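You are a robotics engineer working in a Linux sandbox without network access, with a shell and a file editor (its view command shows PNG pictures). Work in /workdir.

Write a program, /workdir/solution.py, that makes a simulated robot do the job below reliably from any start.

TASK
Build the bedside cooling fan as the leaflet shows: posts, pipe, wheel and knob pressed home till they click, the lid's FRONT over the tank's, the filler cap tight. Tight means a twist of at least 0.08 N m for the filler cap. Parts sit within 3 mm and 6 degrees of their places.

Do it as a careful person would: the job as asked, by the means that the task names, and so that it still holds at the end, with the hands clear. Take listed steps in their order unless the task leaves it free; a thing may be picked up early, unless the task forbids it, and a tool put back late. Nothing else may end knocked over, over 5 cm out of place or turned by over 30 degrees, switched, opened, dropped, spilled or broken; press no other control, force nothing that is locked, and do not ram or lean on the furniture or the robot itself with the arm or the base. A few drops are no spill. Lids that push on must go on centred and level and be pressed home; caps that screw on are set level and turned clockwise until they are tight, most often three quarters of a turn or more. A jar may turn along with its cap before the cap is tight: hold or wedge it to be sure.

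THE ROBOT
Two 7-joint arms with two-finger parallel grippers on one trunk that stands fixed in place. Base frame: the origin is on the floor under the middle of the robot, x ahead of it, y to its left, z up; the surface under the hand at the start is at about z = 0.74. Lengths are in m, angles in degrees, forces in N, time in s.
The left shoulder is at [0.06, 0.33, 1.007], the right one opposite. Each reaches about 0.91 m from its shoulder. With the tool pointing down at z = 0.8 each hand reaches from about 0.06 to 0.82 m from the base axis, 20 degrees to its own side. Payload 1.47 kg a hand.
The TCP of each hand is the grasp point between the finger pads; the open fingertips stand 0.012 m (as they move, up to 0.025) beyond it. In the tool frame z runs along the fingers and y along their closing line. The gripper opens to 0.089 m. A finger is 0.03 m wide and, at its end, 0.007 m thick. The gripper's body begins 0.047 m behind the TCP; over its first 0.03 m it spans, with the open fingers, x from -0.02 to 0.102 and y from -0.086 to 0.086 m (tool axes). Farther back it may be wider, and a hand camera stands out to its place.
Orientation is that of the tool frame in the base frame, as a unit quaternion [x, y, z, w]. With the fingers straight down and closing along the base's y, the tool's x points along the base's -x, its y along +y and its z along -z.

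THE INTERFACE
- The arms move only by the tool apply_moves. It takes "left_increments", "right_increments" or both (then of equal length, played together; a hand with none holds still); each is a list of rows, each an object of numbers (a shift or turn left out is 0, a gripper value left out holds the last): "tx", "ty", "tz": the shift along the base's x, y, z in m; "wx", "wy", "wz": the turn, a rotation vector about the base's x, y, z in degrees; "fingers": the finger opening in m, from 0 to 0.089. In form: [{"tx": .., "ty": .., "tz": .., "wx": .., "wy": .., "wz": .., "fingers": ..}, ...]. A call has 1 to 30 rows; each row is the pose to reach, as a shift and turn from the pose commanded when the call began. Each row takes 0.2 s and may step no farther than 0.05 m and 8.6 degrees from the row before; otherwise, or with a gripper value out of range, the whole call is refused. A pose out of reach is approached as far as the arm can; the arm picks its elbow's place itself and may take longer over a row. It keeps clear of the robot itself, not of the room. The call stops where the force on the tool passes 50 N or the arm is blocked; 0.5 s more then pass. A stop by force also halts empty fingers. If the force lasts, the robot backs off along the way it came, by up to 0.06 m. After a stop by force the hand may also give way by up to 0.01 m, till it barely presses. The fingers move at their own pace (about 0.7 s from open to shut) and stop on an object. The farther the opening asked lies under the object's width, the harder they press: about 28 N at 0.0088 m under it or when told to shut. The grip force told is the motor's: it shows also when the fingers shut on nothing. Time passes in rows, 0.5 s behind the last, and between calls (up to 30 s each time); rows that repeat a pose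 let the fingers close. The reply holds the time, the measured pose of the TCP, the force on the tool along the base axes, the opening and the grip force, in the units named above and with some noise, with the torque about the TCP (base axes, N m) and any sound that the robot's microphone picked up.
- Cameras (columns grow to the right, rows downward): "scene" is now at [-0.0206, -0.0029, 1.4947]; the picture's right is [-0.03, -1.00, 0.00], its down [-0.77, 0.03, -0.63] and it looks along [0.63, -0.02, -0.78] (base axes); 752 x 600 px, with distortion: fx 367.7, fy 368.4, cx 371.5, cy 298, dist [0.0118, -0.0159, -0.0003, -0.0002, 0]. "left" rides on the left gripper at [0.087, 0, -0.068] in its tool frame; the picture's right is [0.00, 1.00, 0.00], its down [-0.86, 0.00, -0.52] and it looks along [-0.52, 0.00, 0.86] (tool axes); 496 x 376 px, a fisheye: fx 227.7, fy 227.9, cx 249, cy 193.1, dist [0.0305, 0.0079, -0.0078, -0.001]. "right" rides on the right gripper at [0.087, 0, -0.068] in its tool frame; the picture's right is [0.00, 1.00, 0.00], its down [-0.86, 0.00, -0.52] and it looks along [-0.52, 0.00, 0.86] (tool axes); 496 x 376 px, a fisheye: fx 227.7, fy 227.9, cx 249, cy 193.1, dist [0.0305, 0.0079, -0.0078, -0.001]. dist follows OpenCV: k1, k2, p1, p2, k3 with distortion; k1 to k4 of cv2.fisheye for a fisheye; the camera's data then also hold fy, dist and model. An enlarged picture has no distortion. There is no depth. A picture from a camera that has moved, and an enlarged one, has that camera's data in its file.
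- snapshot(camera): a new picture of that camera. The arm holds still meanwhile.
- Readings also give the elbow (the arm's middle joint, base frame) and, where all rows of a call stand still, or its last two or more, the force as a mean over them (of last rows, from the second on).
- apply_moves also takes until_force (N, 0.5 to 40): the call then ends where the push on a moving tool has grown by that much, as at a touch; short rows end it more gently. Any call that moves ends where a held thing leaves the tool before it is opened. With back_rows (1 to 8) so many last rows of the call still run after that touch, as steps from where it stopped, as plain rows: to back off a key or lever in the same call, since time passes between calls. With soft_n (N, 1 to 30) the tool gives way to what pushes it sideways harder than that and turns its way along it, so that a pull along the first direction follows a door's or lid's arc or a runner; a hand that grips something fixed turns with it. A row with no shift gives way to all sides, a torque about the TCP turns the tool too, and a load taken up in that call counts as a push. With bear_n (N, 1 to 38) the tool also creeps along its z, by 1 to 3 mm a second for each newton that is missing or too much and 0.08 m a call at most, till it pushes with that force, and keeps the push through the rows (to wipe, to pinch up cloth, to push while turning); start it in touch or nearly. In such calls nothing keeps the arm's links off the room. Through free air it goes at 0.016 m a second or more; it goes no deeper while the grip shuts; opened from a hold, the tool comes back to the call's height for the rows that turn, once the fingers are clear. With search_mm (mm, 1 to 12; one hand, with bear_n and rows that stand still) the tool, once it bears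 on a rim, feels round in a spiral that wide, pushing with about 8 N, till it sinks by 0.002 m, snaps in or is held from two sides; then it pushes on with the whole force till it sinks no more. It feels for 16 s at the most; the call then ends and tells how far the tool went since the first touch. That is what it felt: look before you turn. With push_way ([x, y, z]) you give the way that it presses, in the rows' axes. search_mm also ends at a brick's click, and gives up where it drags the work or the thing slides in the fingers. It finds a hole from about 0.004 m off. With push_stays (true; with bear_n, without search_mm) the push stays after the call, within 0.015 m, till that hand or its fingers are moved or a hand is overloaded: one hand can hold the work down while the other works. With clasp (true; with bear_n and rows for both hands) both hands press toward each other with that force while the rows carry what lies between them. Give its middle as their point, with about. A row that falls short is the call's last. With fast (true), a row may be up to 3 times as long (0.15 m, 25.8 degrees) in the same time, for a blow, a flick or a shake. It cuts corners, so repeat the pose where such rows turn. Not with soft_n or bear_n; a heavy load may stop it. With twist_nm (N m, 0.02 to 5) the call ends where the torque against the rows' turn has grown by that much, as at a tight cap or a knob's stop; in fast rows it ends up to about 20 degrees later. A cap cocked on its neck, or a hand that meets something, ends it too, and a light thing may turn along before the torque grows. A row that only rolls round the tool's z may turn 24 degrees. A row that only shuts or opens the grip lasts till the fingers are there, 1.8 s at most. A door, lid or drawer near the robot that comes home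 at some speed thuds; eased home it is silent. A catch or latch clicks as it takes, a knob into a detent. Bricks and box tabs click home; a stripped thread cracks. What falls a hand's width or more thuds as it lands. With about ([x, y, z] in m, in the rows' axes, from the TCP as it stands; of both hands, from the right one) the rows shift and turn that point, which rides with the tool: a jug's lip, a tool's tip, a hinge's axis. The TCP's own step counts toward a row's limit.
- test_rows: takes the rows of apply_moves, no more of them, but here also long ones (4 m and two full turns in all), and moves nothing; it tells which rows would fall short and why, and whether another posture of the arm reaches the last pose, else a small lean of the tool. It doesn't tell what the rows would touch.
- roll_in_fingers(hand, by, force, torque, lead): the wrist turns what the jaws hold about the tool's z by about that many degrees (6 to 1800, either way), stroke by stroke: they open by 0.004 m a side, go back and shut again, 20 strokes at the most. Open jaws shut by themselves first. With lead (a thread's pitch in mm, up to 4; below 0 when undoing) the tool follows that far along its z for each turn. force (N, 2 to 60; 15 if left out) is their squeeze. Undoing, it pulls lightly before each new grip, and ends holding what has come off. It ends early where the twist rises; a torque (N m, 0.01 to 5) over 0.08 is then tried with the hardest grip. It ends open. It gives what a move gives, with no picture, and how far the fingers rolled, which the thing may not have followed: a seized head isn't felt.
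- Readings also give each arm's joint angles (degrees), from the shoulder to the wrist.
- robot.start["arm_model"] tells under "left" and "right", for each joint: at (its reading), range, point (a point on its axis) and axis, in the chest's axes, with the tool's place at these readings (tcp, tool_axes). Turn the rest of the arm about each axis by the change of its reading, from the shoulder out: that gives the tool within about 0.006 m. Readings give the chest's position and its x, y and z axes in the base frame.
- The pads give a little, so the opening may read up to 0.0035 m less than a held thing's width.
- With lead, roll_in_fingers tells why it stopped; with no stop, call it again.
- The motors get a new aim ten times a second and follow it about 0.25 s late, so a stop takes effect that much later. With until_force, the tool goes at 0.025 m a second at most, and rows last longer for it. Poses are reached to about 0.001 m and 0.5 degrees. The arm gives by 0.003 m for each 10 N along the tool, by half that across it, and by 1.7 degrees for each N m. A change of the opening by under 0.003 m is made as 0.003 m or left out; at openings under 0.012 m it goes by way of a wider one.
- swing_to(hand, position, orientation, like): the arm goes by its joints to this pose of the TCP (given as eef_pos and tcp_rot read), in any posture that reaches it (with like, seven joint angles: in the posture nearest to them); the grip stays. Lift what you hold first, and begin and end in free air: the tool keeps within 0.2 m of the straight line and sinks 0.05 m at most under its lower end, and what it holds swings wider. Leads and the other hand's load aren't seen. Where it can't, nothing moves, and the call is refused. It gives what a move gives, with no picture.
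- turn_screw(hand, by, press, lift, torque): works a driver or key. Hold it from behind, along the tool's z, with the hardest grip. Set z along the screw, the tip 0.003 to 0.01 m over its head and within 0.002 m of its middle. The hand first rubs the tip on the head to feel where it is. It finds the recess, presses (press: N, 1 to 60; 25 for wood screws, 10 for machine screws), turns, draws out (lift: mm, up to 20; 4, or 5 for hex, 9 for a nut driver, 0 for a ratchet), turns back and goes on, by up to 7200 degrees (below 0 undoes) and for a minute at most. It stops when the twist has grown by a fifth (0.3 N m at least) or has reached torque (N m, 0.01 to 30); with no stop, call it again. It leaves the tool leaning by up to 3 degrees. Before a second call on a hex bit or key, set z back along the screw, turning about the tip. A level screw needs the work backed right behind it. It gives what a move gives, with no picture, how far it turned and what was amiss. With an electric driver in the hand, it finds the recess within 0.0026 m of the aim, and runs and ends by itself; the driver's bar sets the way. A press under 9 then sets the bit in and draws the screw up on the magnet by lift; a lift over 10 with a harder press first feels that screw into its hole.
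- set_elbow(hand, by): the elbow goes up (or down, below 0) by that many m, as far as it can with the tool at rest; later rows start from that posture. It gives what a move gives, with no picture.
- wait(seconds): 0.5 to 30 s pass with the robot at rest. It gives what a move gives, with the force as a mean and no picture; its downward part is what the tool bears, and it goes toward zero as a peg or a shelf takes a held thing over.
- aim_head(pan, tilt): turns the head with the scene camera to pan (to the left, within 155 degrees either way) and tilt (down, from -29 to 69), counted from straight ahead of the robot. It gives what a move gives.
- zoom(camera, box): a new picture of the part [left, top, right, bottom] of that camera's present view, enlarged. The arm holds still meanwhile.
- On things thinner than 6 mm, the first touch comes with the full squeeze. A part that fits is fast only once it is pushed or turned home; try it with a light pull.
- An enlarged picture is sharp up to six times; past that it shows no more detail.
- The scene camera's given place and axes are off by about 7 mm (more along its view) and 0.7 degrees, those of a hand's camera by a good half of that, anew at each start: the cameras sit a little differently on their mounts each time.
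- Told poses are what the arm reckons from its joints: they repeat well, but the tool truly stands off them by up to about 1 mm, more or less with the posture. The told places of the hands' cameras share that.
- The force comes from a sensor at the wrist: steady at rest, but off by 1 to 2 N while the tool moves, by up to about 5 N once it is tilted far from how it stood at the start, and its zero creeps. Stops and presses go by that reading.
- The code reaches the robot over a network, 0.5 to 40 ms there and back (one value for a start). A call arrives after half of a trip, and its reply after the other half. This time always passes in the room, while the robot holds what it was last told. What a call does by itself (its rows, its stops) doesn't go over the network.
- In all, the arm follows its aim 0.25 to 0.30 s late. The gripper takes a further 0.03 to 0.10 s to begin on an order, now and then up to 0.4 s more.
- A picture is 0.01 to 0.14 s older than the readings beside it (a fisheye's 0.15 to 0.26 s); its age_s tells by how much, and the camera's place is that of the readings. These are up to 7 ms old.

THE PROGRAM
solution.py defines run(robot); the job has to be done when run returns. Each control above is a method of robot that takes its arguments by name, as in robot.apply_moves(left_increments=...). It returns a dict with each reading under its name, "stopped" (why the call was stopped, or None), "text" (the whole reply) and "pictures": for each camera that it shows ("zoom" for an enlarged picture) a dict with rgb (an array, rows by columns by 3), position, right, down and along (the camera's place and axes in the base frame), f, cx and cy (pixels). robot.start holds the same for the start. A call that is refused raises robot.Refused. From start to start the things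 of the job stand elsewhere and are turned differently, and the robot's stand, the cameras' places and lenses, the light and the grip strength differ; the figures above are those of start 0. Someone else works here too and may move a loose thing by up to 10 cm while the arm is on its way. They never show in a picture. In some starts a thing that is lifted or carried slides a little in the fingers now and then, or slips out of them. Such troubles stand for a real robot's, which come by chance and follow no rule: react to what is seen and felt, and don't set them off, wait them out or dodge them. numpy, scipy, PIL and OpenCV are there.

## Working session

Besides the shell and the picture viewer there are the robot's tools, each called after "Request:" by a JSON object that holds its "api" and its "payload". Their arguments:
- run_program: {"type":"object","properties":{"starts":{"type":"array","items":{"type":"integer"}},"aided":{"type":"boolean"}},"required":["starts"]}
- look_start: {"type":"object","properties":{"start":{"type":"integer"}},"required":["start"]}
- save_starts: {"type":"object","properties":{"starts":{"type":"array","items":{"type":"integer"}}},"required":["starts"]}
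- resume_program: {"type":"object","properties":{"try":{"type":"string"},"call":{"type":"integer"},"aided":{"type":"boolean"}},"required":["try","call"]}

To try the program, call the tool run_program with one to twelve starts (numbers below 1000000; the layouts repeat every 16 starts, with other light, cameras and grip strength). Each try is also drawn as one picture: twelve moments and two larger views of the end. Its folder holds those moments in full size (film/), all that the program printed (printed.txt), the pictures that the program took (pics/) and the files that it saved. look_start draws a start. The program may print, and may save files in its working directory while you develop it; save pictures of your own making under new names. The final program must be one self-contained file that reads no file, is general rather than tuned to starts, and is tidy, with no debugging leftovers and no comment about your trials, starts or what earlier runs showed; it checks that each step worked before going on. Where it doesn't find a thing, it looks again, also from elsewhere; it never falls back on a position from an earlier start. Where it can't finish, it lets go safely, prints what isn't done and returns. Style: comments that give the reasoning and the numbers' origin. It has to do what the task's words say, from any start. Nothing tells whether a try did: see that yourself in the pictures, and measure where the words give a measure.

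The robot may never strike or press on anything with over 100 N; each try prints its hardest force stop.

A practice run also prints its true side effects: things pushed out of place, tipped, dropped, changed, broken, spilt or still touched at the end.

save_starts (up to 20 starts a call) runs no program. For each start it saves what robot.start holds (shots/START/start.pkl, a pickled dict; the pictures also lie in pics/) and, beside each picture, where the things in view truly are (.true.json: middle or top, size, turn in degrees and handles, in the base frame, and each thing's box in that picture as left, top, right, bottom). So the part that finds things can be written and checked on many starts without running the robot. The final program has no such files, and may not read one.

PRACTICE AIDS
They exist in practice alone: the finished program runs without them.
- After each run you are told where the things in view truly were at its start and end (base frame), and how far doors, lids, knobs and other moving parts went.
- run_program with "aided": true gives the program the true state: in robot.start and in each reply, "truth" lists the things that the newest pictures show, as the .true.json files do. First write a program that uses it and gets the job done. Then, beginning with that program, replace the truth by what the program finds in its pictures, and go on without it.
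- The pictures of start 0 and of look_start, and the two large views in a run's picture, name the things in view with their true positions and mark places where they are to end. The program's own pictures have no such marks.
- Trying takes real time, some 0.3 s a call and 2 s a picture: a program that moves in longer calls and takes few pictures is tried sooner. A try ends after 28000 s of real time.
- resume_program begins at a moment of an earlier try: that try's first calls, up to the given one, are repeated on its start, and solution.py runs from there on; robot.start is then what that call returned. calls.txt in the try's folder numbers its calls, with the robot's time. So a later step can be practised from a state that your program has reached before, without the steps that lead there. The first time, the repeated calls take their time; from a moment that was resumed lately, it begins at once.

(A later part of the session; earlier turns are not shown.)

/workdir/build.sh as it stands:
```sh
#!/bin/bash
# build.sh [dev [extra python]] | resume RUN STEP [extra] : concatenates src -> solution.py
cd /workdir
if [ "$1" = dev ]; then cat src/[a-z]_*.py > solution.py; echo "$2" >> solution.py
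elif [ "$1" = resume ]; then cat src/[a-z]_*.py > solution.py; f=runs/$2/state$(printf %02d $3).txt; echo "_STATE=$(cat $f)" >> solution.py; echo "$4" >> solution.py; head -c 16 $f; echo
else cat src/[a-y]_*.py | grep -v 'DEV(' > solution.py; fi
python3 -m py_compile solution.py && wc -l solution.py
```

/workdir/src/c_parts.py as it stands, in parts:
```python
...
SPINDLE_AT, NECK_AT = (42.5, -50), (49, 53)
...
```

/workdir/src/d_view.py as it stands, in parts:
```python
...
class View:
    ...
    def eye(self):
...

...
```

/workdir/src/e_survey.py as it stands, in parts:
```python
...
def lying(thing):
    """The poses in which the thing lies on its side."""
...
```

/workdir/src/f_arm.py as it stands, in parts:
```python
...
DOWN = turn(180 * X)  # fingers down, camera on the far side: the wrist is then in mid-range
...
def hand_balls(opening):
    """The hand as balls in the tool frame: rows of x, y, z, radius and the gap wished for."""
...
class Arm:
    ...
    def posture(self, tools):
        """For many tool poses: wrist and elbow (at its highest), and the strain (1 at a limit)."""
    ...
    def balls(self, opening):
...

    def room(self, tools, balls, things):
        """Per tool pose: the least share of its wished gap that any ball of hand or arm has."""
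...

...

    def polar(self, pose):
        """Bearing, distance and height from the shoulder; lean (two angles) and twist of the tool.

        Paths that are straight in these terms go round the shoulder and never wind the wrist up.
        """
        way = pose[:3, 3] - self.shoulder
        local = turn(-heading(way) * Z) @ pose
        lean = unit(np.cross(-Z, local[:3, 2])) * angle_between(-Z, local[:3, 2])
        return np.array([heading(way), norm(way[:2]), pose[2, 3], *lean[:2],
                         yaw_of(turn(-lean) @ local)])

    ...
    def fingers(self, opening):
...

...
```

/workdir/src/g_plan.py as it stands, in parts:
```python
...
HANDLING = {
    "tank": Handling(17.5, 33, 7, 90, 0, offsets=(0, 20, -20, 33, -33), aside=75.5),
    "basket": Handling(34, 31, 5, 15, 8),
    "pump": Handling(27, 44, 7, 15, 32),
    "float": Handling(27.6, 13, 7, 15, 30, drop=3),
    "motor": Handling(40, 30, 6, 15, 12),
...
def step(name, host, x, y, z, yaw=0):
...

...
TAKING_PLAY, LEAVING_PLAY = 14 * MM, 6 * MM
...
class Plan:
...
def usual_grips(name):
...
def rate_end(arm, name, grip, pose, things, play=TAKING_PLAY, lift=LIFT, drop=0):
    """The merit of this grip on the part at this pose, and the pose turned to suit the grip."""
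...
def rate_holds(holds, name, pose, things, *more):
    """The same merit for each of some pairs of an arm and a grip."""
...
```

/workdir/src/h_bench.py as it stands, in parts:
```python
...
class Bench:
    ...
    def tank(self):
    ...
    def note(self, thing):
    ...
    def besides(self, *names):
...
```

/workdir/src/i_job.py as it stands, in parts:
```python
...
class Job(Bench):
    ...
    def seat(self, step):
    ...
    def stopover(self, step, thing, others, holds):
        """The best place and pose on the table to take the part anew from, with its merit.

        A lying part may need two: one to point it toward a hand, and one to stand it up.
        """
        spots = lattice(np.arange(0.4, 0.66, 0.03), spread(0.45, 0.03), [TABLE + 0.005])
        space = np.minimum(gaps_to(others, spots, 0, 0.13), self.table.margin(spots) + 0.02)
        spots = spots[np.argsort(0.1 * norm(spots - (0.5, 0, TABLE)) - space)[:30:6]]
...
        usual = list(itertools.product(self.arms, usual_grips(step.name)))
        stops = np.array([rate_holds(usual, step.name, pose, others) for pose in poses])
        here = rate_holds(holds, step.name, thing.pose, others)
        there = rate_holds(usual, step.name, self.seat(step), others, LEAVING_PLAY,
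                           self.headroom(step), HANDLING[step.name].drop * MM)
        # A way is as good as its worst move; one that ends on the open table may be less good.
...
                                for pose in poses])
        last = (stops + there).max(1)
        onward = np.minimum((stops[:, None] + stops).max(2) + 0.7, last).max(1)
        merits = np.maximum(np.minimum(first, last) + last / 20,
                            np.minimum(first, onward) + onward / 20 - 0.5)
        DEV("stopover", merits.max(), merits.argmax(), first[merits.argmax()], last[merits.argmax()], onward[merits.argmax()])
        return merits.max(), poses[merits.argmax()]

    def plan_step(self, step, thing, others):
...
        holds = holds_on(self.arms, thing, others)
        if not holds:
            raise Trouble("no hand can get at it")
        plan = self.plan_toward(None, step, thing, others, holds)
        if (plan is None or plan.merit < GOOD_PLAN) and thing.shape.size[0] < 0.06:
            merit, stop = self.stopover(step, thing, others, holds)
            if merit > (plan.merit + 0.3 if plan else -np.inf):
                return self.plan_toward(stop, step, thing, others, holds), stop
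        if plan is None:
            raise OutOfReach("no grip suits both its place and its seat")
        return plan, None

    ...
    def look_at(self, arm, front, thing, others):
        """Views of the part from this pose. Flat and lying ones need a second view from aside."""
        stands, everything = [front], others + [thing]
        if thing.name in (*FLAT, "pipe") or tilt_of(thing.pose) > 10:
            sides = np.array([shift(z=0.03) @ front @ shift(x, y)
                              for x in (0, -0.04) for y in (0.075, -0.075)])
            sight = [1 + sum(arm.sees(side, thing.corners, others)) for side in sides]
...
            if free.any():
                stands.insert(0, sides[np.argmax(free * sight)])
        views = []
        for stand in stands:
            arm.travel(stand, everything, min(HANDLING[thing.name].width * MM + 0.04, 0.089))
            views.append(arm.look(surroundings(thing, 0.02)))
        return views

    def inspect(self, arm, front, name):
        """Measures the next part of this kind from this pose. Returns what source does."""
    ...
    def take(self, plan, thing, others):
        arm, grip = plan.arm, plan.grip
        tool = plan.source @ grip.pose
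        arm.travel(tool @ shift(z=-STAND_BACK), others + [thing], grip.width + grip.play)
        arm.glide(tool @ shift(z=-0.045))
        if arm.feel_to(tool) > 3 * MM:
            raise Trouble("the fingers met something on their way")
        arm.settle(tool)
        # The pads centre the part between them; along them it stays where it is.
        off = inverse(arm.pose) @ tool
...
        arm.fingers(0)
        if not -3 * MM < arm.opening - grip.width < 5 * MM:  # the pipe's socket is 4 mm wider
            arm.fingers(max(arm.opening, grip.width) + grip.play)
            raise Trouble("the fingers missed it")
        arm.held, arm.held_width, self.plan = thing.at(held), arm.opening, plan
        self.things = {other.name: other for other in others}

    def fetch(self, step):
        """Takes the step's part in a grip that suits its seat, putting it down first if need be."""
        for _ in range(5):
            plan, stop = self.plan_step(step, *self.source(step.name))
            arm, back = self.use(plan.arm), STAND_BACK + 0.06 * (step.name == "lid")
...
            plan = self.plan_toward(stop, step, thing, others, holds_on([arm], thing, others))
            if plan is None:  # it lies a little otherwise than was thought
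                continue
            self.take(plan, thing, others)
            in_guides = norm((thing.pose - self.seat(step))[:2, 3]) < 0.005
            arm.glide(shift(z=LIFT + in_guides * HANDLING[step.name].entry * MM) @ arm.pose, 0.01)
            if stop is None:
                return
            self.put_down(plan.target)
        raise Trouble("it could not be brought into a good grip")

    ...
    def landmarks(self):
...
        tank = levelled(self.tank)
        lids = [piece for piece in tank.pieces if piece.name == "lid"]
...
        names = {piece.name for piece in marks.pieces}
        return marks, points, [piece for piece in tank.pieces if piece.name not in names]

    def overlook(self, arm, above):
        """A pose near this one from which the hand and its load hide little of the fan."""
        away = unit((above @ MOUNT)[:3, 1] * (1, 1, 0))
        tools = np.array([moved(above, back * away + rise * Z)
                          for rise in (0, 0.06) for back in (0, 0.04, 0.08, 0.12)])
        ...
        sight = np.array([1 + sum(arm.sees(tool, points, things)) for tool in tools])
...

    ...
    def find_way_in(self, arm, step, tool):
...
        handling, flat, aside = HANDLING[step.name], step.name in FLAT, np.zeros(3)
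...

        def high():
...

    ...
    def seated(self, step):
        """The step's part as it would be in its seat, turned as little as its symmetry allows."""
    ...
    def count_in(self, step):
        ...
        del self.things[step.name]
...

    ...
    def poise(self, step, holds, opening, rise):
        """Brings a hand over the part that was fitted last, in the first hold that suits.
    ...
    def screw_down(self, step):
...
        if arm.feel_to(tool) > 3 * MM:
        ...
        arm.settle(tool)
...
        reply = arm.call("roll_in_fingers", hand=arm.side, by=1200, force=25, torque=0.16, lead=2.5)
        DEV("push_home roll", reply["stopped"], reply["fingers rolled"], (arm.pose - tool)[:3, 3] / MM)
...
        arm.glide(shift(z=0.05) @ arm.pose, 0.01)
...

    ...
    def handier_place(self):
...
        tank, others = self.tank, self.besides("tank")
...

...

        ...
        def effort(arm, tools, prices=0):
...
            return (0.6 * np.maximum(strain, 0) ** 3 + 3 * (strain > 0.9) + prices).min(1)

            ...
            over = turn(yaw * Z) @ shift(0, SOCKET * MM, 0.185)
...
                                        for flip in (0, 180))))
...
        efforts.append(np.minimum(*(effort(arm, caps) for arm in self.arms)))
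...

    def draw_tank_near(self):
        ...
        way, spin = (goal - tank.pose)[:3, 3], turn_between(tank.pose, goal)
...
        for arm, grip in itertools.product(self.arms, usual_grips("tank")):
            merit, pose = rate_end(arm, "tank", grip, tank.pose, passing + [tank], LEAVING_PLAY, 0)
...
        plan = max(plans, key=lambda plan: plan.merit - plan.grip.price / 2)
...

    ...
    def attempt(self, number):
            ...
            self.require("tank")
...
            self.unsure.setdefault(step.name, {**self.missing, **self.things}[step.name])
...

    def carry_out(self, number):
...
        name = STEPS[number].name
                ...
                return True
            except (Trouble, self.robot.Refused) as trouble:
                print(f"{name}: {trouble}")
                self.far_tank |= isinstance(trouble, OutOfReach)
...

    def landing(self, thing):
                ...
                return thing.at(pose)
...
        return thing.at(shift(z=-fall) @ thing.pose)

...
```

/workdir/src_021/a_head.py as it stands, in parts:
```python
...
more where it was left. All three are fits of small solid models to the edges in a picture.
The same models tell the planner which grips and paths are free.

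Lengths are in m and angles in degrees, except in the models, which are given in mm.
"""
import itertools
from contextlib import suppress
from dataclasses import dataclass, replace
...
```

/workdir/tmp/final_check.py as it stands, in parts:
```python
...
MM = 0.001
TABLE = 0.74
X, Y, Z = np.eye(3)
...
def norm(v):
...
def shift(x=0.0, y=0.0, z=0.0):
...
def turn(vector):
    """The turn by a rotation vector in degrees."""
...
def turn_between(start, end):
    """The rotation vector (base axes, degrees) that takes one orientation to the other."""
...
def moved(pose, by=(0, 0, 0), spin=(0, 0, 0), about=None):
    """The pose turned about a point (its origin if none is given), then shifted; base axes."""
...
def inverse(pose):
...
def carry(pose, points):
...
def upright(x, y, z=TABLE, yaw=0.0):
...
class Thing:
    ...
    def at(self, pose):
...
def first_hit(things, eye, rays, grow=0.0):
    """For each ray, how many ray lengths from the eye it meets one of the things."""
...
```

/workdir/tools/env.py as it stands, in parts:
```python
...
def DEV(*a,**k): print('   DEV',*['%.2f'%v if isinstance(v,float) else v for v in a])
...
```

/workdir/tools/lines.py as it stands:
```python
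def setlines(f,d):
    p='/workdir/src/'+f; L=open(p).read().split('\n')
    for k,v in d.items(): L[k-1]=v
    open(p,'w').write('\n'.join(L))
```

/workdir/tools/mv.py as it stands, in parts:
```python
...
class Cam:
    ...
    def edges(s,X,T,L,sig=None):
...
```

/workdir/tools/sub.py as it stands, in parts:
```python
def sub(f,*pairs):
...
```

```bash
cd /workdir/tools && python3 - <<'E'
from lines import setlines
setlines('i_job.py',{
50:'''        rests = [upright(0, 0)] + lying(thing)[::5]
        poses = [shift(*spot[:2]) @ rest for spot in spots for rest in rests]''',
57:'''        first = 0.7 + np.array([(here + rate_holds(holds, step.name, pose, others)).max()
                                for pose in poses])''',
66:'''        """The part's next move, and the stopover that it leads to (None: to the seat)."""''',
92:'''            free = arm.can_take(sides, hand_balls(0.089), everything, 0.7)''',
125:'''        off = shift(*off[:3, 3] * (1, 0, 1)) @ turn(turn_between(np.eye(4), off) * Y)
        held = off @ inverse(grip.pose)''',
138:'''            front = plan.source @ plan.grip.pose @ shift(z=-back)
            thing, others = self.inspect(arm, front, step.name)''',
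169:'''        """The fan's crisp and rigid parts as one thing, points on their edges, and the rest."""''',
172:'''        posts = tuple(piece for piece in tank.load if piece.name == "post")
        marks = lids[0] if lids else replace(tank, load=posts)''',
173:'''        points = np.vstack([carry(each.pose, each.shape.edges[::3, :3]) for each in marks.pieces])''',
184:'''        free = arm.can_take(tools, arm.balls(arm.opening), things, 0.5)''',
185:'''        nearness = 1 - 3 * norm((tools - above)[:, :3, 3])
        return tools[np.argmax(free * np.minimum(sight, 60) * nearness)]''',
224:'''        """Lowers the part into its seat. Returns how high it rests, or None if it won't go."""''',
309:'''        load = (*self.tank.load, seated.at(self.tank.inward @ seated.pose))
        self.note(replace(self.tank, load=load))''',
364:'''        """Turns the cap tight. The wrist rolls about the tool's axis, so that is the neck's."""''',
365:'''        opening = HANDLING["cap"].width * MM + TAKING_PLAY
        arm, tool = self.poise(step, [usual_grips("cap")[0].pose], opening, 0.03)''',
369:'''        # The cap takes two turns and sinks by 4 mm. The twist is twice what counts as tight.''',
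372:'''        arm.fingers(opening)''',
380:'''        """Where to slide the tank so that the hands reach over it best (None: it stands well)."""''',
397:'''            """Per move: that of the easiest of these poses (tank's frame), as in rate_end."""''',
398:'''            tools = poses[:, None] @ tools
            strain = arm.posture(np.vstack(tools))[2].reshape(len(poses), -1)''',
407:'''            ways = [over @ turn(flip * Z) @ holds for flip in (0, 180)]
            efforts.append(np.minimum(*(effort(bringer, tools, prices) for tools in ways)))''',
409:'''        caps = [upright(*np.array(NECK_AT) * MM, 0.27, yaw) @ DOWN for yaw in (0, 120, 240)]''',
425:'''        stations = [moved(tank.pose, share * way, share * spin) for share in np.linspace(0, 1, 7)]
        passing = [other.at(tank.pose @ inverse(station) @ other.pose)''',
426:'''                   for station in stations for other in others]''',
429:'''            grip = replace(grip, pose=tank.inward @ pose @ grip.pose)
            plans.append(Plan(merit, arm, grip, tank.pose, goal))''',
450:'''        # The head cannot tell if the pipe stands on its peg, or lies on the table or on a rack.
        pipe_is_due = step.name == "pipe" and len(self.tank.load) == number and not in_hand
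        if step.name in self.missing or pipe_is_due:''',
467:'''        """Does one step, with a fresh look and a new try after each mishap. True if it worked."""''',
490:'''        foot = thing.pose[:3, 3]
        fall = min(first_hit(self.besides(), foot, -Z[None])[0], foot[2] - TABLE)'''})
from sub import sub
sub('f_arm.py','''    def polar(self, pose):''','''    def can_take(self, tools, balls, things, room):
        """Which of these poses are in reach and have so much room."""
        return (self.posture(tools)[2] < 1) & (self.room(tools, balls, things) > room)

    def polar(self, pose):''')
E
cd ..; diff src/i_job.py src_021/i_job.py | grep '^>' | cut -c1-130;  for f in src/[a-y]_*.py; do awk -v f=$f 'length>100 && !/DEV\(/{print f":"FNR": "$0}' $f; done
```

```text
>         poses = [shift(*spot[:2]) @ rest for spot in spots for rest in [upright(0, 0)] + lying(thing)[::5]]
>         first = np.array([(here + rate_holds(holds, step.name, pose, others)).max() for pose in poses]) + 0.7
>         """The part's next move and the stopover that it leads to, or None if it leads to the seat."""
>             free = (arm.posture(sides)[2] < 1) & (arm.room(sides, hand_balls(0.089), everything) > 0.7)
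>         held = shift(*off[:3, 3] * (1, 0, 1)) @ turn(turn_between(np.eye(4), off) * Y) @ inverse(grip.pose)
>             thing, others = self.inspect(arm, plan.source @ plan.grip.pose @ shift(z=-back), step.name)
>         """The fan's crisp and rigid parts as one thing, points on their edges, and its other parts."""
>         marks = lids[0] if lids else replace(tank, load=tuple(p for p in tank.load if p.name == "post"))
>         points = np.vstack([carry(piece.pose, piece.shape.edges[::3, :3]) for piece in marks.pieces])
>         free = (arm.posture(tools)[2] < 1) & (arm.room(tools, arm.balls(arm.opening), things) > 0.5)
>         return tools[np.argmax(free * np.minimum(sight, 60) * (1 - 3 * norm((tools - above)[:, :3, 3])))]
>         """Lowers the part into its seat. Returns how high over that it rests, or None if it won't go."""
>         self.note(replace(self.tank, load=(*self.tank.load, seated.at(self.tank.inward @ seated.pose))))
>         """Turns the cap tight. The wrist rolls about the tool's axis, so that must be the neck's."""
>         arm, tool = self.poise(step, [usual_grips("cap")[0].pose], HANDLING["cap"].width * MM + TAKING_PLAY, 0.03)
>         # The cap takes two turns and sinks by 4 mm. The twist is twice the least that counts as tight.
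>         arm.fingers(HANDLING["cap"].width * MM + TAKING_PLAY)
>         """Where to slide the tank so that the hands reach over it best, or None if it stands well."""
>             """Per move: that of the easiest of these poses (in the tank's frame), as in rate_end."""
>             strain = arm.posture((poses[:, None] @ tools).reshape(-1, 4, 4))[2].reshape(len(poses), -1)
>             efforts.append(np.minimum(*(effort(bringer, over @ turn(flip * Z) @ np.array(holds), prices)
>         caps = np.array([upright(*np.array(NECK_AT) * MM, 0.27, yaw) @ DOWN for yaw in (0, 120, 240)])
>         passing = [other.at(tank.pose @ inverse(moved(tank.pose, share * way, share * spin)) @ other.pose)
>                    for share in np.linspace(0, 1, 7) for other in others]
>             plans.append(Plan(merit, arm, replace(grip, pose=tank.inward @ pose @ grip.pose), tank.pose, goal))
>         if step.name in self.missing or step.name == "pipe" and len(self.tank.load) == number and not in_hand:
>         """Does one step, with a fresh look and a new try after each mishap. Returns if it worked."""
>         fall = min(first_hit(self.besides(), thing.pose[:3, 3], -Z[None])[0], thing.pose[2, 3] - TABLE)
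```

```bash
cd /workdir && grep -n "for flip in" -B3 -A3 src/i_job.py; grep -n "def run" -A20 src/i_job.py; ./build.sh
```

```text
413-        bringer = self.arms[int(self.things["panel rack"].pose[1, 3] < tank.pose[1, 3])]
414-        for yaw in range(0, 360, 90):
415-            over = turn(yaw * Z) @ shift(0, SOCKET * MM, 0.185)
416:            ways = [over @ turn(flip * Z) @ holds for flip in (0, 180)]
417-            efforts.append(np.minimum(*(effort(bringer, tools, prices) for tools in ways)))
418:                                        for flip in (0, 180))))
419-        caps = [upright(*np.array(NECK_AT) * MM, 0.27, yaw) @ DOWN for yaw in (0, 120, 240)]
420-        efforts.append(np.minimum(*(effort(arm, caps) for arm in self.arms)))
421-        prices = np.sum(efforts, axis=0) + norm(moves * (0.5, 0.5, 0.003))
526:def run(robot):
527-    job = Job(robot)
528-    for number, step in enumerate(STEPS):
529-        if number < len(job.things["tank"].load if job.things else ()): continue  # DEV(
530-        # The small parts that stood before the tank are gone by the time the tall ones are due.
531-        job.far_tank = step.name == "pad" and STEPS[number - 1].name != "pad"
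532-        if not job.carry_out(number):
533-            print("Not done:", ", ".join(step.name for step in STEPS[number:]))
534-            break
535-    else:
536-        print("The fan is built.")
537-    job.withdraw()Sorry: IndentationError: unexpected indent (solution.py, line 2024)
```

```bash
cd /workdir && sed -i '418d' src/i_job.py && cd tools && python3 - <<'E'
from sub import sub
sub('a_head.py','''The same models tell the planner which grips and paths are free.
''','''The same models tell the planner which grips and paths are free.

A step counts as done only on a click, on a look that shows the part in its seat, or (for the
cap) on the twist. After a mishap the hands withdraw and the table is surveyed anew; a part
that has fallen or was moved is searched for, studied from three sides and taken up again.
''')
sub('i_job.py','''            except (Trouble, self.robot.Refused) as trouble:
                print(f"{name}: {trouble}")''','''            except Exception as trouble:  # also a refused call, or a picture with nothing to fit
                if not isinstance(trouble, Trouble): DEV("!!! EXCEPTION", _tb.format_exc())
                print(f"{name}: {trouble}")''')
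E
cd ..; tail -c 50 src/i_job.py | od -c | tail -3; head -3 src/c_parts.py; tail -3 src/b_shapes.py; ./build.sh && tail -c 60 solution.py | od -c | tail -3; ./build.sh dev; cd tools; export OMP_NUM_THREADS=1; timeout 400 python3 t22.py 2>&1 | tail -15
```

```text
0000040               j   o   b   .   w   i   t   h   d   r   a   w   (
0000060   )  \n
0000062
# The kit's sizes, measured in calibrated pictures from several sides. FRONT is at -y.
CORNERS = ((1, 1), (-1, 1), (1, -1), (-1, -1))
RIM, SOCKET, CHANNEL = 40, 72, 57.5
    return np.minimum(distance - radii, enough).reshape(points.shape[:-1])


2145 solution.py
0000040   b   u   i   l   t   .   "   )  \n                   j   o   b
0000060   .   w   i   t   h   d   r   a   w   (   )  \n
0000074
2242 solution.py
('wheel', 5, 0.5, -0.12, 16)  [t90 r1.36] OK 1s
('wheel', 5, 0.5, -0.12, 88)  [t90 r1.20] OK 1s
('wheel', 5, 0.5, -0.12, 200)  [t90 r1.38] OK 1s
('wheel', 5, 0.5, -0.12, -1)  [t180 r1.28] [t90 r1.24] OK 35s
('post', 9, 0.45, 0.2, 16)  [t90 l0.78M] [t90 r1.29] OK 28s
('post', 9, 0.45, 0.2, 88)  [t90 l0.84M] [t0 r1.70] OK 27s
('post', 9, 0.45, 0.2, 200)  [t90 l1.23] [t0 r1.70] OK 15s
('knob', 18, 0.42, -0.3, 16)  [t90 r1.00] OK 1s
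('knob', 18, 0.42, -0.3, 88)  [t90 r1.01] OK 1s
('knob', 18, 0.42, -0.3, 200)  [t90 r1.00] OK 28s
('knob', 18, 0.42, -0.3, -1)  [t180 r0.69] [t90 r1.00] OK 29s
('cap', 19, 0.5, -0.25, 16)  [t90 r1.36] OK 1s
('cap', 19, 0.5, -0.25, 88)  [t90 r1.19] OK 1s
('cap', 19, 0.5, -0.25, 200)  [t90 r1.35] OK 1s
('cap', 19, 0.5, -0.25, -1)  [t180 r1.06] [t90 r1.36] OK 39s
```

```bash
cd /workdir && rm -rf src_022 && cp -r src src_022 && ./build.sh dev && df -h /workdir | tail -1
```

```text
2242 solution.py
/dev/vda        252G  6.1G   76G   8% /
```

Request:
{"api": "run_program", "payload": {"starts": [99,101,102,103,104,105,108,110,115,119]}}

```text
start 99: the program ran to its end; ended at 1341 s after 791 calls; force stops 0; side effects: none; picture: runs/022_start99/film.png
truly, at the start (base frame, m): fan tank middle [0.566, 0.118, 0.771], turned 179.0 degrees; pump basket middle [0.521, 0.272, 0.758], turned 5.0 degrees; water pump middle [0.441, -0.094, 0.771], turned -125.0 degrees; level float middle [0.51, -0.069, 0.751], turned -123.0 degrees; fan motor middle [0.499, -0.377, 0.767], turned -117.0 degrees; straw pad middle [0.587, 0.543, 0.815], turned -13.0 degrees; straw pad middle [0.576, 0.498, 0.815], turned -13.0 degrees; straw pad middle [0.565, 0.453, 0.815], turned -13.0 degrees; louvred side panel middle [0.709, 0.36, 0.805], turned -8.0 degrees; louvred side panel middle [0.703, 0.318, 0.805], turned -8.0 degrees; louvred side panel middle [0.698, 0.285, 0.805], turned -8.0 degrees; front grille middle [0.693, 0.247, 0.805], turned -8.0 degrees; fan lid middle [0.649, -0.24, 0.762], turned -94.0 degrees; sprinkler pipe middle [0.463, 0.25, 0.753], turned 55.0 degrees; blower wheel middle [0.71, -0.018, 0.771], turned -50.0 degrees; corner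 post middle [0.45, 0.48, 0.817], turned -90.0 degrees
truly, at the end (base frame, m): fan tank middle [0.54, 0.135, 0.771], turned 177.0 degrees; pump basket middle [0.563, 0.11, 0.766], turned -42.0 degrees; water pump middle [0.562, 0.11, 0.783], turned -113.0 degrees; level float middle [0.514, 0.11, 0.783], turned -108.0 degrees; fan motor middle [0.542, 0.161, 0.796], turned -29.0 degrees; straw pad middle [0.538, 0.078, 0.817], turned -3.0 degrees; straw pad middle [0.483, 0.139, 0.817], turned -93.0 degrees; straw pad middle [0.598, 0.132, 0.817], turned -93.0 degrees; louvred side panel middle [0.537, 0.063, 0.839], turned -3.0 degrees; louvred side panel middle [0.469, 0.139, 0.839], turned -93.0 degrees; louvred side panel middle [0.613, 0.132, 0.839], turned -93.0 degrees; front grille middle [0.544, 0.207, 0.839], turned -3.0 degrees; fan lid middle [0.54, 0.136, 0.914], turned 177.0 degrees; sprinkler pipe middle [0.562, 0.11, 0.848], turned -150.0 degrees; blower wheel middle [0.542, 0.161, 0.842], turned -3.0 degrees; corner post middle [0.616, 0.204, 0.831], turned 178.0 degrees
The fan is built.

start 101: the program ran to its end; ended at 1338 s after 781 calls; force stops 0; side effects: none; picture: runs/022_start101/film.png
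truly, at the start (base frame, m): fan tank middle [0.575, -0.065, 0.771], turned -90.0 degrees; pump basket middle [0.436, 0.003, 0.758], turned 4.0 degrees; water pump middle [0.472, -0.234, 0.771], turned 106.0 degrees; level float middle [0.425, -0.125, 0.751], turned 17.0 degrees; fan motor middle [0.756, -0.135, 0.767], turned 8.0 degrees; straw pad middle [0.556, 0.385, 0.815], turned 10.0 degrees; straw pad middle [0.564, 0.34, 0.815], turned 10.0 degrees; straw pad middle [0.571, 0.294, 0.815], turned 10.0 degrees; louvred side panel middle [0.628, 0.196, 0.805], turned -29.0 degrees; louvred side panel middle [0.607, 0.159, 0.805], turned -29.0 degrees; louvred side panel middle [0.591, 0.129, 0.805], turned -29.0 degrees; front grille middle [0.573, 0.096, 0.805], turned -29.0 degrees; fan lid middle [0.644, -0.381, 0.762], turned -115.0 degrees; sprinkler pipe middle [0.427, 0.076, 0.75], turned -93.0 degrees; blower wheel middle [0.687, -0.211, 0.771], turned -75.0 degrees; corner post middle [0.436, 0.367, 0.817], turned -84.0 degrees
truly, at the end (base frame, m): fan tank middle [0.479, -0.008, 0.771], turned -90.0 degrees; pump basket middle [0.503, 0.016, 0.766], turned -11.0 degrees; water pump middle [0.502, 0.016, 0.783], turned 121.0 degrees; level float middle [0.506, -0.034, 0.783], turned 19.0 degrees; fan motor middle [0.453, -0.009, 0.796], turned 38.0 degrees; straw pad middle [0.48, 0.049, 0.817], turned 0.0 degrees; straw pad middle [0.48, -0.066, 0.817], turned 0.0 degrees; straw pad middle [0.536, -0.009, 0.817], turned -90.0 degrees; louvred side panel middle [0.552, -0.009, 0.839], turned -90.0 degrees; louvred side panel middle [0.479, -0.08, 0.839], turned 1.0 degrees; louvred side panel middle [0.478, 0.064, 0.839], turned 0.0 degrees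; front grille middle [0.407, -0.01, 0.839], turned -90.0 degrees; fan lid middle [0.48, -0.009, 0.914], turned -89.0 degrees; sprinkler pipe middle [0.502, 0.016, 0.848], turned 167.0 degrees; blower wheel middle [0.453, -0.009, 0.842], turned -45.0 degrees; corner post middle [0.407, 0.063, 0.831], turned -89.0 degrees
The fan is built.

start 102: the program ran to its end; ended at 1314 s after 776 calls; force stops 0; side effects: none; picture: runs/022_start102/film.png
truly, at the start (base frame, m): fan tank middle [0.636, -0.004, 0.771], turned -99.0 degrees; pump basket middle [0.474, -0.031, 0.758], turned 142.0 degrees; water pump middle [0.452, -0.114, 0.771], turned 101.0 degrees; level float middle [0.433, -0.374, 0.751], turned -159.0 degrees; fan motor middle [0.506, -0.51, 0.767], turned -133.0 degrees; straw pad middle [0.661, 0.457, 0.815], turned 6.0 degrees; straw pad middle [0.666, 0.411, 0.815], turned 6.0 degrees; straw pad middle [0.67, 0.366, 0.815], turned 6.0 degrees; louvred side panel middle [0.66, 0.272, 0.805], turned -10.0 degrees; louvred side panel middle [0.653, 0.23, 0.805], turned -10.0 degrees; louvred side panel middle [0.647, 0.197, 0.805], turned -10.0 degrees; front grille middle [0.641, 0.159, 0.805], turned -10.0 degrees; fan lid middle [0.648, -0.343, 0.762], turned -94.0 degrees; sprinkler pipe middle [0.465, 0.093, 0.75], turned 80.0 degrees; blower wheel middle [0.539, -0.171, 0.771], turned -106.0 degrees; corner post middle [0.502, 0.409, 0.817], turned -86.0 degrees
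truly, at the end (base frame, m): fan tank middle [0.498, 0.057, 0.771], turned -99.0 degrees; pump basket middle [0.525, 0.078, 0.766], turned 163.0 degrees; water pump middle [0.525, 0.078, 0.783], turned 121.0 degrees; level float middle [0.521, 0.028, 0.783], turned -83.0 degrees; fan motor middle [0.472, 0.061, 0.796], turned -142.0 degrees; straw pad middle [0.508, 0.114, 0.817], turned -9.0 degrees; straw pad middle [0.49, 0.0, 0.817], turned -9.0 degrees; straw pad middle [0.555, 0.048, 0.817], turned -99.0 degrees; louvred side panel middle [0.57, 0.047, 0.839], turned -99.0 degrees; louvred side panel middle [0.488, -0.014, 0.839], turned -9.0 degrees; louvred side panel middle [0.509, 0.129, 0.839], turned -9.0 degrees; front grille middle [0.427, 0.069, 0.839], turned -99.0 degrees; fan lid middle [0.498, 0.057, 0.914], turned -99.0 degrees; sprinkler pipe middle [0.525, 0.078, 0.848], turned -166.0 degrees; blower wheel middle [0.472, 0.061, 0.842], turned -85.0 degrees; corner post middle [0.438, 0.139, 0.831], turned -98.0 degrees
The fan is built.

start 103: the program ran to its end; ended at 1520 s after 906 calls; force stops 0; side effects: none; picture: runs/022_start103/film.png
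truly, at the start (base frame, m): fan tank middle [0.64, -0.015, 0.771], turned -81.0 degrees; pump basket middle [0.501, 0.024, 0.758], turned 166.0 degrees; water pump middle [0.467, -0.087, 0.771], turned -151.0 degrees; level float middle [0.536, -0.524, 0.751], turned 33.0 degrees; fan motor middle [0.581, -0.156, 0.767], turned -66.0 degrees; straw pad middle [0.598, 0.467, 0.815], turned -14.0 degrees; straw pad middle [0.587, 0.422, 0.815], turned -14.0 degrees; straw pad middle [0.576, 0.378, 0.815], turned -14.0 degrees; louvred side panel middle [0.661, 0.282, 0.805], turned -3.0 degrees; louvred side panel middle [0.658, 0.239, 0.805], turned -3.0 degrees; louvred side panel middle [0.657, 0.206, 0.805], turned -3.0 degrees; front grille middle [0.655, 0.168, 0.805], turned -3.0 degrees; fan lid middle [0.72, -0.341, 0.762], turned -93.0 degrees; sprinkler pipe middle [0.449, 0.172, 0.752], turned -43.0 degrees; blower wheel middle [0.67, -0.173, 0.771], turned -148.0 degrees; corner post middle [0.436, 0.384, 0.817], turned -91.0 degrees
truly, at the end (base frame, m): fan tank middle [0.62, -0.004, 0.771], turned -82.0 degrees; pump basket middle [0.641, 0.023, 0.766], turned 148.0 degrees; water pump middle [0.64, 0.023, 0.783], turned -141.0 degrees; level float middle [0.65, -0.026, 0.783], turned 73.0 degrees; fan motor middle [0.593, -0.009, 0.796], turned -55.0 degrees; straw pad middle [0.677, 0.004, 0.817], turned -82.0 degrees; straw pad middle [0.628, -0.062, 0.817], turned 8.0 degrees; straw pad middle [0.613, 0.053, 0.817], turned 8.0 degrees; louvred side panel middle [0.692, 0.007, 0.839], turned -82.0 degrees; louvred side panel middle [0.63, -0.075, 0.839], turned 8.0 degrees; louvred side panel middle [0.609, 0.066, 0.839], turned 8.0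 degrees; front grille middle [0.549, -0.015, 0.839], turned -82.0 degrees; fan lid middle [0.62, -0.005, 0.914], turned -82.0 degrees; sprinkler pipe middle [0.64, 0.023, 0.848], turned -161.0 degrees; blower wheel middle [0.593, -0.009, 0.842], turned -141.0 degrees; corner post middle [0.539, 0.056, 0.831], turned -82.0 degrees
knob: it has slipped out of the fingers
cap: its top cannot be reached
cap: its top cannot be reached
cap: its top cannot be reached
cap: its top cannot be reached
cap: its top cannot be reached
cap: its top cannot be reached
cap: its top cannot be reached
cap: its top cannot be reached
cap: its top cannot be reached
cap: its top cannot be reached
Not done: cap

start 104: the program ran to its end; ended at 1456 s after 810 calls; force stops 0; side effects: none; picture: runs/022_start104/film.png
truly, at the start (base frame, m): fan tank middle [0.702, -0.01, 0.771], turned -97.0 degrees; pump basket middle [0.541, -0.177, 0.758], turned 5.0 degrees; water pump middle [0.607, -0.447, 0.771], turned -93.0 degrees; level float middle [0.469, -0.507, 0.751], turned -120.0 degrees; fan motor middle [0.533, -0.109, 0.767], turned -169.0 degrees; straw pad middle [0.663, 0.429, 0.815], turned 17.0 degrees; straw pad middle [0.677, 0.385, 0.815], turned 17.0 degrees; straw pad middle [0.69, 0.341, 0.815], turned 17.0 degrees; louvred side panel middle [0.657, 0.262, 0.805], turned 9.0 degrees; louvred side panel middle [0.664, 0.22, 0.805], turned 9.0 degrees; louvred side panel middle [0.669, 0.187, 0.805], turned 9.0 degrees; front grille middle [0.674, 0.15, 0.805], turned 9.0 degrees; fan lid middle [0.626, -0.323, 0.762], turned -85.0 degrees; sprinkler pipe middle [0.544, 0.087, 0.75], turned -52.0 degrees; blower wheel middle [0.709,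 -0.155, 0.771], turned -85.0 degrees; corner post middle [0.529, 0.389, 0.817], turned -101.0 degrees
truly, at the end (base frame, m): fan tank middle [0.523, 0.05, 0.771], turned -82.0 degrees; pump basket middle [0.544, 0.077, 0.766], turned -18.0 degrees; water pump middle [0.545, 0.077, 0.783], turned -11.0 degrees; level float middle [0.553, 0.028, 0.783], turned -6.0 degrees; fan motor middle [0.496, 0.046, 0.796], turned -160.0 degrees; straw pad middle [0.515, 0.107, 0.817], turned 8.0 degrees; straw pad middle [0.53, -0.007, 0.817], turned 8.0 degrees; straw pad middle [0.579, 0.059, 0.817], turned -82.0 degrees; louvred side panel middle [0.594, 0.06, 0.839], turned -82.0 degrees; louvred side panel middle [0.533, -0.021, 0.839], turned 8.0 degrees; louvred side panel middle [0.513, 0.122, 0.839], turned 8.0 degrees; front grille middle [0.451, 0.04, 0.839], turned -82.0 degrees; fan lid middle [0.523, 0.049, 0.914], turned -82.0 degrees; sprinkler pipe middle [0.545, 0.077, 0.848], turned -78.0 degrees; blower wheel middle [0.496, 0.046, 0.842], turned -68.0 degrees; corner post middle [0.442, 0.111, 0.831], turned -82.0 degrees
motor: the fingers missed it
The fan is built.

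start 105: the program ran to its end; ended at 1356 s after 781 calls; force stops 0; side effects: none; picture: runs/022_start105/film.png
truly, at the start (base frame, m): fan tank middle [0.654, 0.01, 0.771], turned -82.0 degrees; pump basket middle [0.417, -0.113, 0.758], turned 128.0 degrees; water pump middle [0.478, -0.092, 0.771], turned 170.0 degrees; level float middle [0.425, -0.224, 0.751], turned 151.0 degrees; fan motor middle [0.423, -0.007, 0.767], turned 0.0 degrees; straw pad middle [0.723, 0.453, 0.815], turned -31.0 degrees; straw pad middle [0.699, 0.413, 0.815], turned -31.0 degrees; straw pad middle [0.675, 0.374, 0.815], turned -31.0 degrees; louvred side panel middle [0.671, 0.256, 0.805], turned -5.0 degrees; louvred side panel middle [0.667, 0.214, 0.805], turned -5.0 degrees; louvred side panel middle [0.665, 0.181, 0.805], turned -5.0 degrees; front grille middle [0.661, 0.143, 0.805], turned -5.0 degrees; fan lid middle [0.61, -0.355, 0.762], turned -88.0 degrees; sprinkler pipe middle [0.435, 0.069, 0.75], turned 146.0 degrees; blower wheel middle [0.57, -0.143, 0.771], turned 160.0 degrees; corner post middle [0.522, 0.391, 0.817], turned -94.0 degrees
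truly, at the end (base frame, m): fan tank middle [0.486, 0.031, 0.771], turned -82.0 degrees; pump basket middle [0.507, 0.057, 0.766], turned 166.0 degrees; water pump middle [0.508, 0.057, 0.783], turned -167.0 degrees; level float middle [0.516, 0.008, 0.783], turned 96.0 degrees; fan motor middle [0.459, 0.027, 0.796], turned 95.0 degrees; straw pad middle [0.543, 0.038, 0.817], turned -82.0 degrees; straw pad middle [0.495, -0.027, 0.817], turned 8.0 degrees; straw pad middle [0.478, 0.088, 0.817], turned 8.0 degrees; louvred side panel middle [0.558, 0.04, 0.839], turned -82.0 degrees; louvred side panel middle [0.496, -0.041, 0.839], turned 8.0 degrees; louvred side panel middle [0.477, 0.102, 0.839], turned 8.0 degrees; front grille middle [0.414, 0.02, 0.839], turned -82.0 degrees; fan lid middle [0.485, 0.03, 0.914], turned -82.0 degrees; sprinkler pipe middle [0.507, 0.057, 0.848], turned -79.0 degrees; blower wheel middle [0.459, 0.027, 0.842], turned 157.0 degrees; corner post middle [0.405, 0.092, 0.831], turned -83.0 degrees
The fan is built.

start 108: the program ran to its end; ended at 1311 s after 756 calls; force stops 0; side effects: none; picture: runs/022_start108/film.png
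truly, at the start (base frame, m): fan tank middle [0.594, 0.104, 0.771], turned -104.0 degrees; pump basket middle [0.445, -0.081, 0.758], turned -180.0 degrees; water pump middle [0.511, -0.163, 0.771], turned 30.0 degrees; level float middle [0.526, -0.458, 0.751], turned 109.0 degrees; fan motor middle [0.41, 0.227, 0.767], turned 40.0 degrees; straw pad middle [0.631, 0.53, 0.815], turned 6.0 degrees; straw pad middle [0.636, 0.484, 0.815], turned 6.0 degrees; straw pad middle [0.641, 0.439, 0.815], turned 6.0 degrees; louvred side panel middle [0.672, 0.359, 0.805], turned 8.0 degrees; louvred side panel middle [0.678, 0.316, 0.805], turned 8.0 degrees; louvred side panel middle [0.682, 0.283, 0.805], turned 8.0 degrees; front grille middle [0.687, 0.245, 0.805], turned 8.0 degrees; fan lid middle [0.638, -0.253, 0.762], turned -92.0 degrees; sprinkler pipe middle [0.516, 0.264, 0.791], turned -90.0 degrees; blower wheel middle [0.647, -0.081, 0.771], turned -90.0 degrees; corner post middle [0.516, 0.464, 0.817], turned -90.0 degrees
truly, at the end (base frame, m): fan tank middle [0.527, 0.106, 0.771], turned -104.0 degrees; pump basket middle [0.556, 0.124, 0.766], turned -149.0 degrees; water pump middle [0.555, 0.124, 0.783], turned 61.0 degrees; level float middle [0.547, 0.075, 0.783], turned 155.0 degrees; fan motor middle [0.501, 0.113, 0.796], turned 53.0 degrees; straw pad middle [0.542, 0.162, 0.817], turned -14.0 degrees; straw pad middle [0.513, 0.051, 0.817], turned -14.0 degrees; straw pad middle [0.583, 0.092, 0.817], turned -104.0 degrees; louvred side panel middle [0.598, 0.089, 0.839], turned -104.0 degrees; louvred side panel middle [0.509, 0.037, 0.839], turned -14.0 degrees; louvred side panel middle [0.544, 0.176, 0.839], turned -14.0 degrees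; front grille middle [0.458, 0.124, 0.839], turned -104.0 degrees; fan lid middle [0.527, 0.106, 0.914], turned -104.0 degrees; sprinkler pipe middle [0.555, 0.124, 0.848], turned -111.0 degrees; blower wheel middle [0.501, 0.113, 0.842], turned -75.0 degrees; corner post middle [0.475, 0.194, 0.831], turned -104.0 degrees
The fan is built.

start 110: the program ran to its end; ended at 1790 s after 886 calls; force stops 0; side effects: none; picture: runs/022_start110/film.png
truly, at the start (base frame, m): fan tank middle [0.706, -0.003, 0.771], turned -89.0 degrees; pump basket middle [0.562, -0.065, 0.758], turned 148.0 degrees; water pump middle [0.588, -0.389, 0.771], turned 9.0 degrees; level float middle [0.575, 0.084, 0.751], turned 90.0 degrees; fan motor middle [0.847, -0.01, 0.767], turned -84.0 degrees; straw pad middle [0.725, 0.429, 0.815], turned -17.0 degrees; straw pad middle [0.711, 0.385, 0.815], turned -17.0 degrees; straw pad middle [0.698, 0.341, 0.815], turned -17.0 degrees; louvred side panel middle [0.694, 0.256, 0.805], turned 6.0 degrees; louvred side panel middle [0.699, 0.214, 0.805], turned 6.0 degrees; louvred side panel middle [0.703, 0.18, 0.805], turned 6.0 degrees; front grille middle [0.707, 0.143, 0.805], turned 6.0 degrees; fan lid middle [0.73, -0.355, 0.762], turned 105.0 degrees; sprinkler pipe middle [0.538, 0.146, 0.75], turned 177.0 degrees; blower wheel middle [0.773, -0.146, 0.771], turned -62.0 degrees; corner post middle [0.546, 0.418, 0.817], turned -90.0 degrees
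truly, at the end (base frame, m): fan tank middle [0.57, 0.014, 0.771], turned -91.0 degrees; pump basket middle [0.595, 0.038, 0.766], turned -168.0 degrees; water pump middle [0.596, 0.038, 0.783], turned 84.0 degrees; level float middle [0.597, -0.012, 0.783], turned 102.0 degrees; fan motor middle [0.544, 0.015, 0.796], turned -112.0 degrees; straw pad middle [0.628, 0.013, 0.817], turned -91.0 degrees; straw pad middle [0.569, -0.044, 0.817], turned -1.0 degrees; straw pad middle [0.572, 0.071, 0.817], turned -1.0 degrees; louvred side panel middle [0.643, 0.013, 0.839], turned -90.0 degrees; louvred side panel middle [0.691, 0.211, 0.805], turned 6.0 degrees; louvred side panel middle [0.721, 0.184, 0.805], turned 6.0 degrees; front grille middle [0.712, 0.137, 0.805], turned 6.0 degrees; fan lid middle [0.73, -0.355, 0.762], turned 105.0 degrees; sprinkler pipe middle [0.596, 0.038, 0.848], turned 176.0 degrees; blower wheel middle [0.544, 0.015, 0.842], turned -44.0 degrees; corner post middle [0.499, 0.087, 0.831], turned -90.0 degrees
panel: it does not find its way in
panel: the fingers met something on their way
panel: the fingers met something on their way
panel: the fingers met something on their way
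panel: the fingers met something on their way
panel: the fingers met something on their way
panel: the fingers met something on their way
panel: the fingers met something on their way
panel: the fingers met something on their way
panel: the fingers met something on their way
Not done: panel, panel, grille, lid, knob, cap

start 115: the program ran to its end; ended at 1465 s after 799 calls; force stops 0; side effects: none; picture: runs/022_start115/film.png
truly, at the start (base frame, m): fan tank middle [0.566, 0.118, 0.771], turned 179.0 degrees; pump basket middle [0.521, 0.272, 0.758], turned 5.0 degrees; water pump middle [0.441, -0.094, 0.771], turned -125.0 degrees; level float middle [0.51, -0.069, 0.751], turned -123.0 degrees; fan motor middle [0.499, -0.377, 0.767], turned -117.0 degrees; straw pad middle [0.586, 0.543, 0.815], turned -13.0 degrees; straw pad middle [0.576, 0.498, 0.815], turned -13.0 degrees; straw pad middle [0.565, 0.454, 0.815], turned -13.0 degrees; louvred side panel middle [0.708, 0.361, 0.805], turned -8.0 degrees; louvred side panel middle [0.703, 0.319, 0.805], turned -8.0 degrees; louvred side panel middle [0.698, 0.285, 0.805], turned -8.0 degrees; front grille middle [0.693, 0.248, 0.805], turned -8.0 degrees; fan lid middle [0.649, -0.239, 0.762], turned -94.0 degrees; sprinkler pipe middle [0.462, 0.25, 0.753], turned 55.0 degrees; blower wheel middle [0.71, -0.018, 0.771], turned -50.0 degrees; corner post middle [0.45, 0.48, 0.817], turned -90.0 degrees
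truly, at the end (base frame, m): fan tank middle [0.541, 0.134, 0.771], turned 178.0 degrees; pump basket middle [0.563, 0.108, 0.766], turned -43.0 degrees; water pump middle [0.563, 0.109, 0.783], turned -113.0 degrees; level float middle [0.514, 0.109, 0.783], turned -108.0 degrees; fan motor middle [0.542, 0.16, 0.796], turned -43.0 degrees; straw pad middle [0.538, 0.076, 0.817], turned -3.0 degrees; straw pad middle [0.483, 0.136, 0.817], turned -93.0 degrees; straw pad middle [0.598, 0.13, 0.817], turned -93.0 degrees; louvred side panel middle [0.538, 0.062, 0.839], turned -2.0 degrees; louvred side panel middle [0.469, 0.137, 0.839], turned -92.0 degrees; louvred side panel middle [0.613, 0.131, 0.839], turned -92.0 degrees; front grille middle [0.544, 0.206, 0.839], turned -2.0 degrees; fan lid middle [0.54, 0.134, 0.914], turned 178.0 degrees; sprinkler pipe middle [0.563, 0.108, 0.848], turned -147.0 degrees; blower wheel middle [0.542, 0.16, 0.842], turned -5.0 degrees; corner post middle [0.616, 0.202, 0.831], turned 177.0 degrees
motor: it has slipped out of the fingers
motor: it is not where it should be
The fan is built.

start 119: the program ran to its end; ended at 1585 s after 920 calls; force stops 0; side effects: none; picture: runs/022_start119/film.png
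truly, at the start (base frame, m): fan tank middle [0.64, -0.015, 0.771], turned -81.0 degrees; pump basket middle [0.501, 0.024, 0.758], turned 166.0 degrees; water pump middle [0.467, -0.087, 0.771], turned -151.0 degrees; level float middle [0.536, -0.524, 0.751], turned 33.0 degrees; fan motor middle [0.581, -0.156, 0.767], turned -66.0 degrees; straw pad middle [0.598, 0.467, 0.815], turned -14.0 degrees; straw pad middle [0.587, 0.422, 0.815], turned -14.0 degrees; straw pad middle [0.576, 0.378, 0.815], turned -14.0 degrees; louvred side panel middle [0.661, 0.282, 0.805], turned -3.0 degrees; louvred side panel middle [0.658, 0.239, 0.805], turned -3.0 degrees; louvred side panel middle [0.657, 0.206, 0.805], turned -3.0 degrees; front grille middle [0.655, 0.168, 0.805], turned -3.0 degrees; fan lid middle [0.72, -0.341, 0.762], turned -93.0 degrees; sprinkler pipe middle [0.449, 0.172, 0.752], turned -43.0 degrees; blower wheel middle [0.67, -0.173, 0.771], turned -148.0 degrees; corner post middle [0.436, 0.384, 0.817], turned -91.0 degrees
truly, at the end (base frame, m): fan tank middle [0.501, 0.046, 0.771], turned -81.0 degrees; pump basket middle [0.52, 0.074, 0.766], turned 159.0 degrees; water pump middle [0.52, 0.074, 0.783], turned -129.0 degrees; level float middle [0.531, 0.025, 0.783], turned 88.0 degrees; fan motor middle [0.474, 0.042, 0.796], turned -61.0 degrees; straw pad middle [0.558, 0.055, 0.817], turned -82.0 degrees; straw pad middle [0.51, -0.01, 0.817], turned 9.0 degrees; straw pad middle [0.492, 0.103, 0.817], turned 9.0 degrees; louvred side panel middle [0.572, 0.057, 0.839], turned -81.0 degrees; louvred side panel middle [0.511, -0.025, 0.839], turned 9.0 degrees; louvred side panel middle [0.49, 0.118, 0.839], turned 9.0 degrees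; front grille middle [0.43, 0.035, 0.839], turned -81.0 degrees; fan lid middle [0.5, 0.046, 0.914], turned -81.0 degrees; sprinkler pipe middle [0.52, 0.074, 0.848], turned 130.0 degrees; blower wheel middle [0.474, 0.042, 0.842], turned -143.0 degrees; corner post middle [0.419, 0.106, 0.831], turned -81.0 degrees
lid: the fingers missed it
The fan is built.
```

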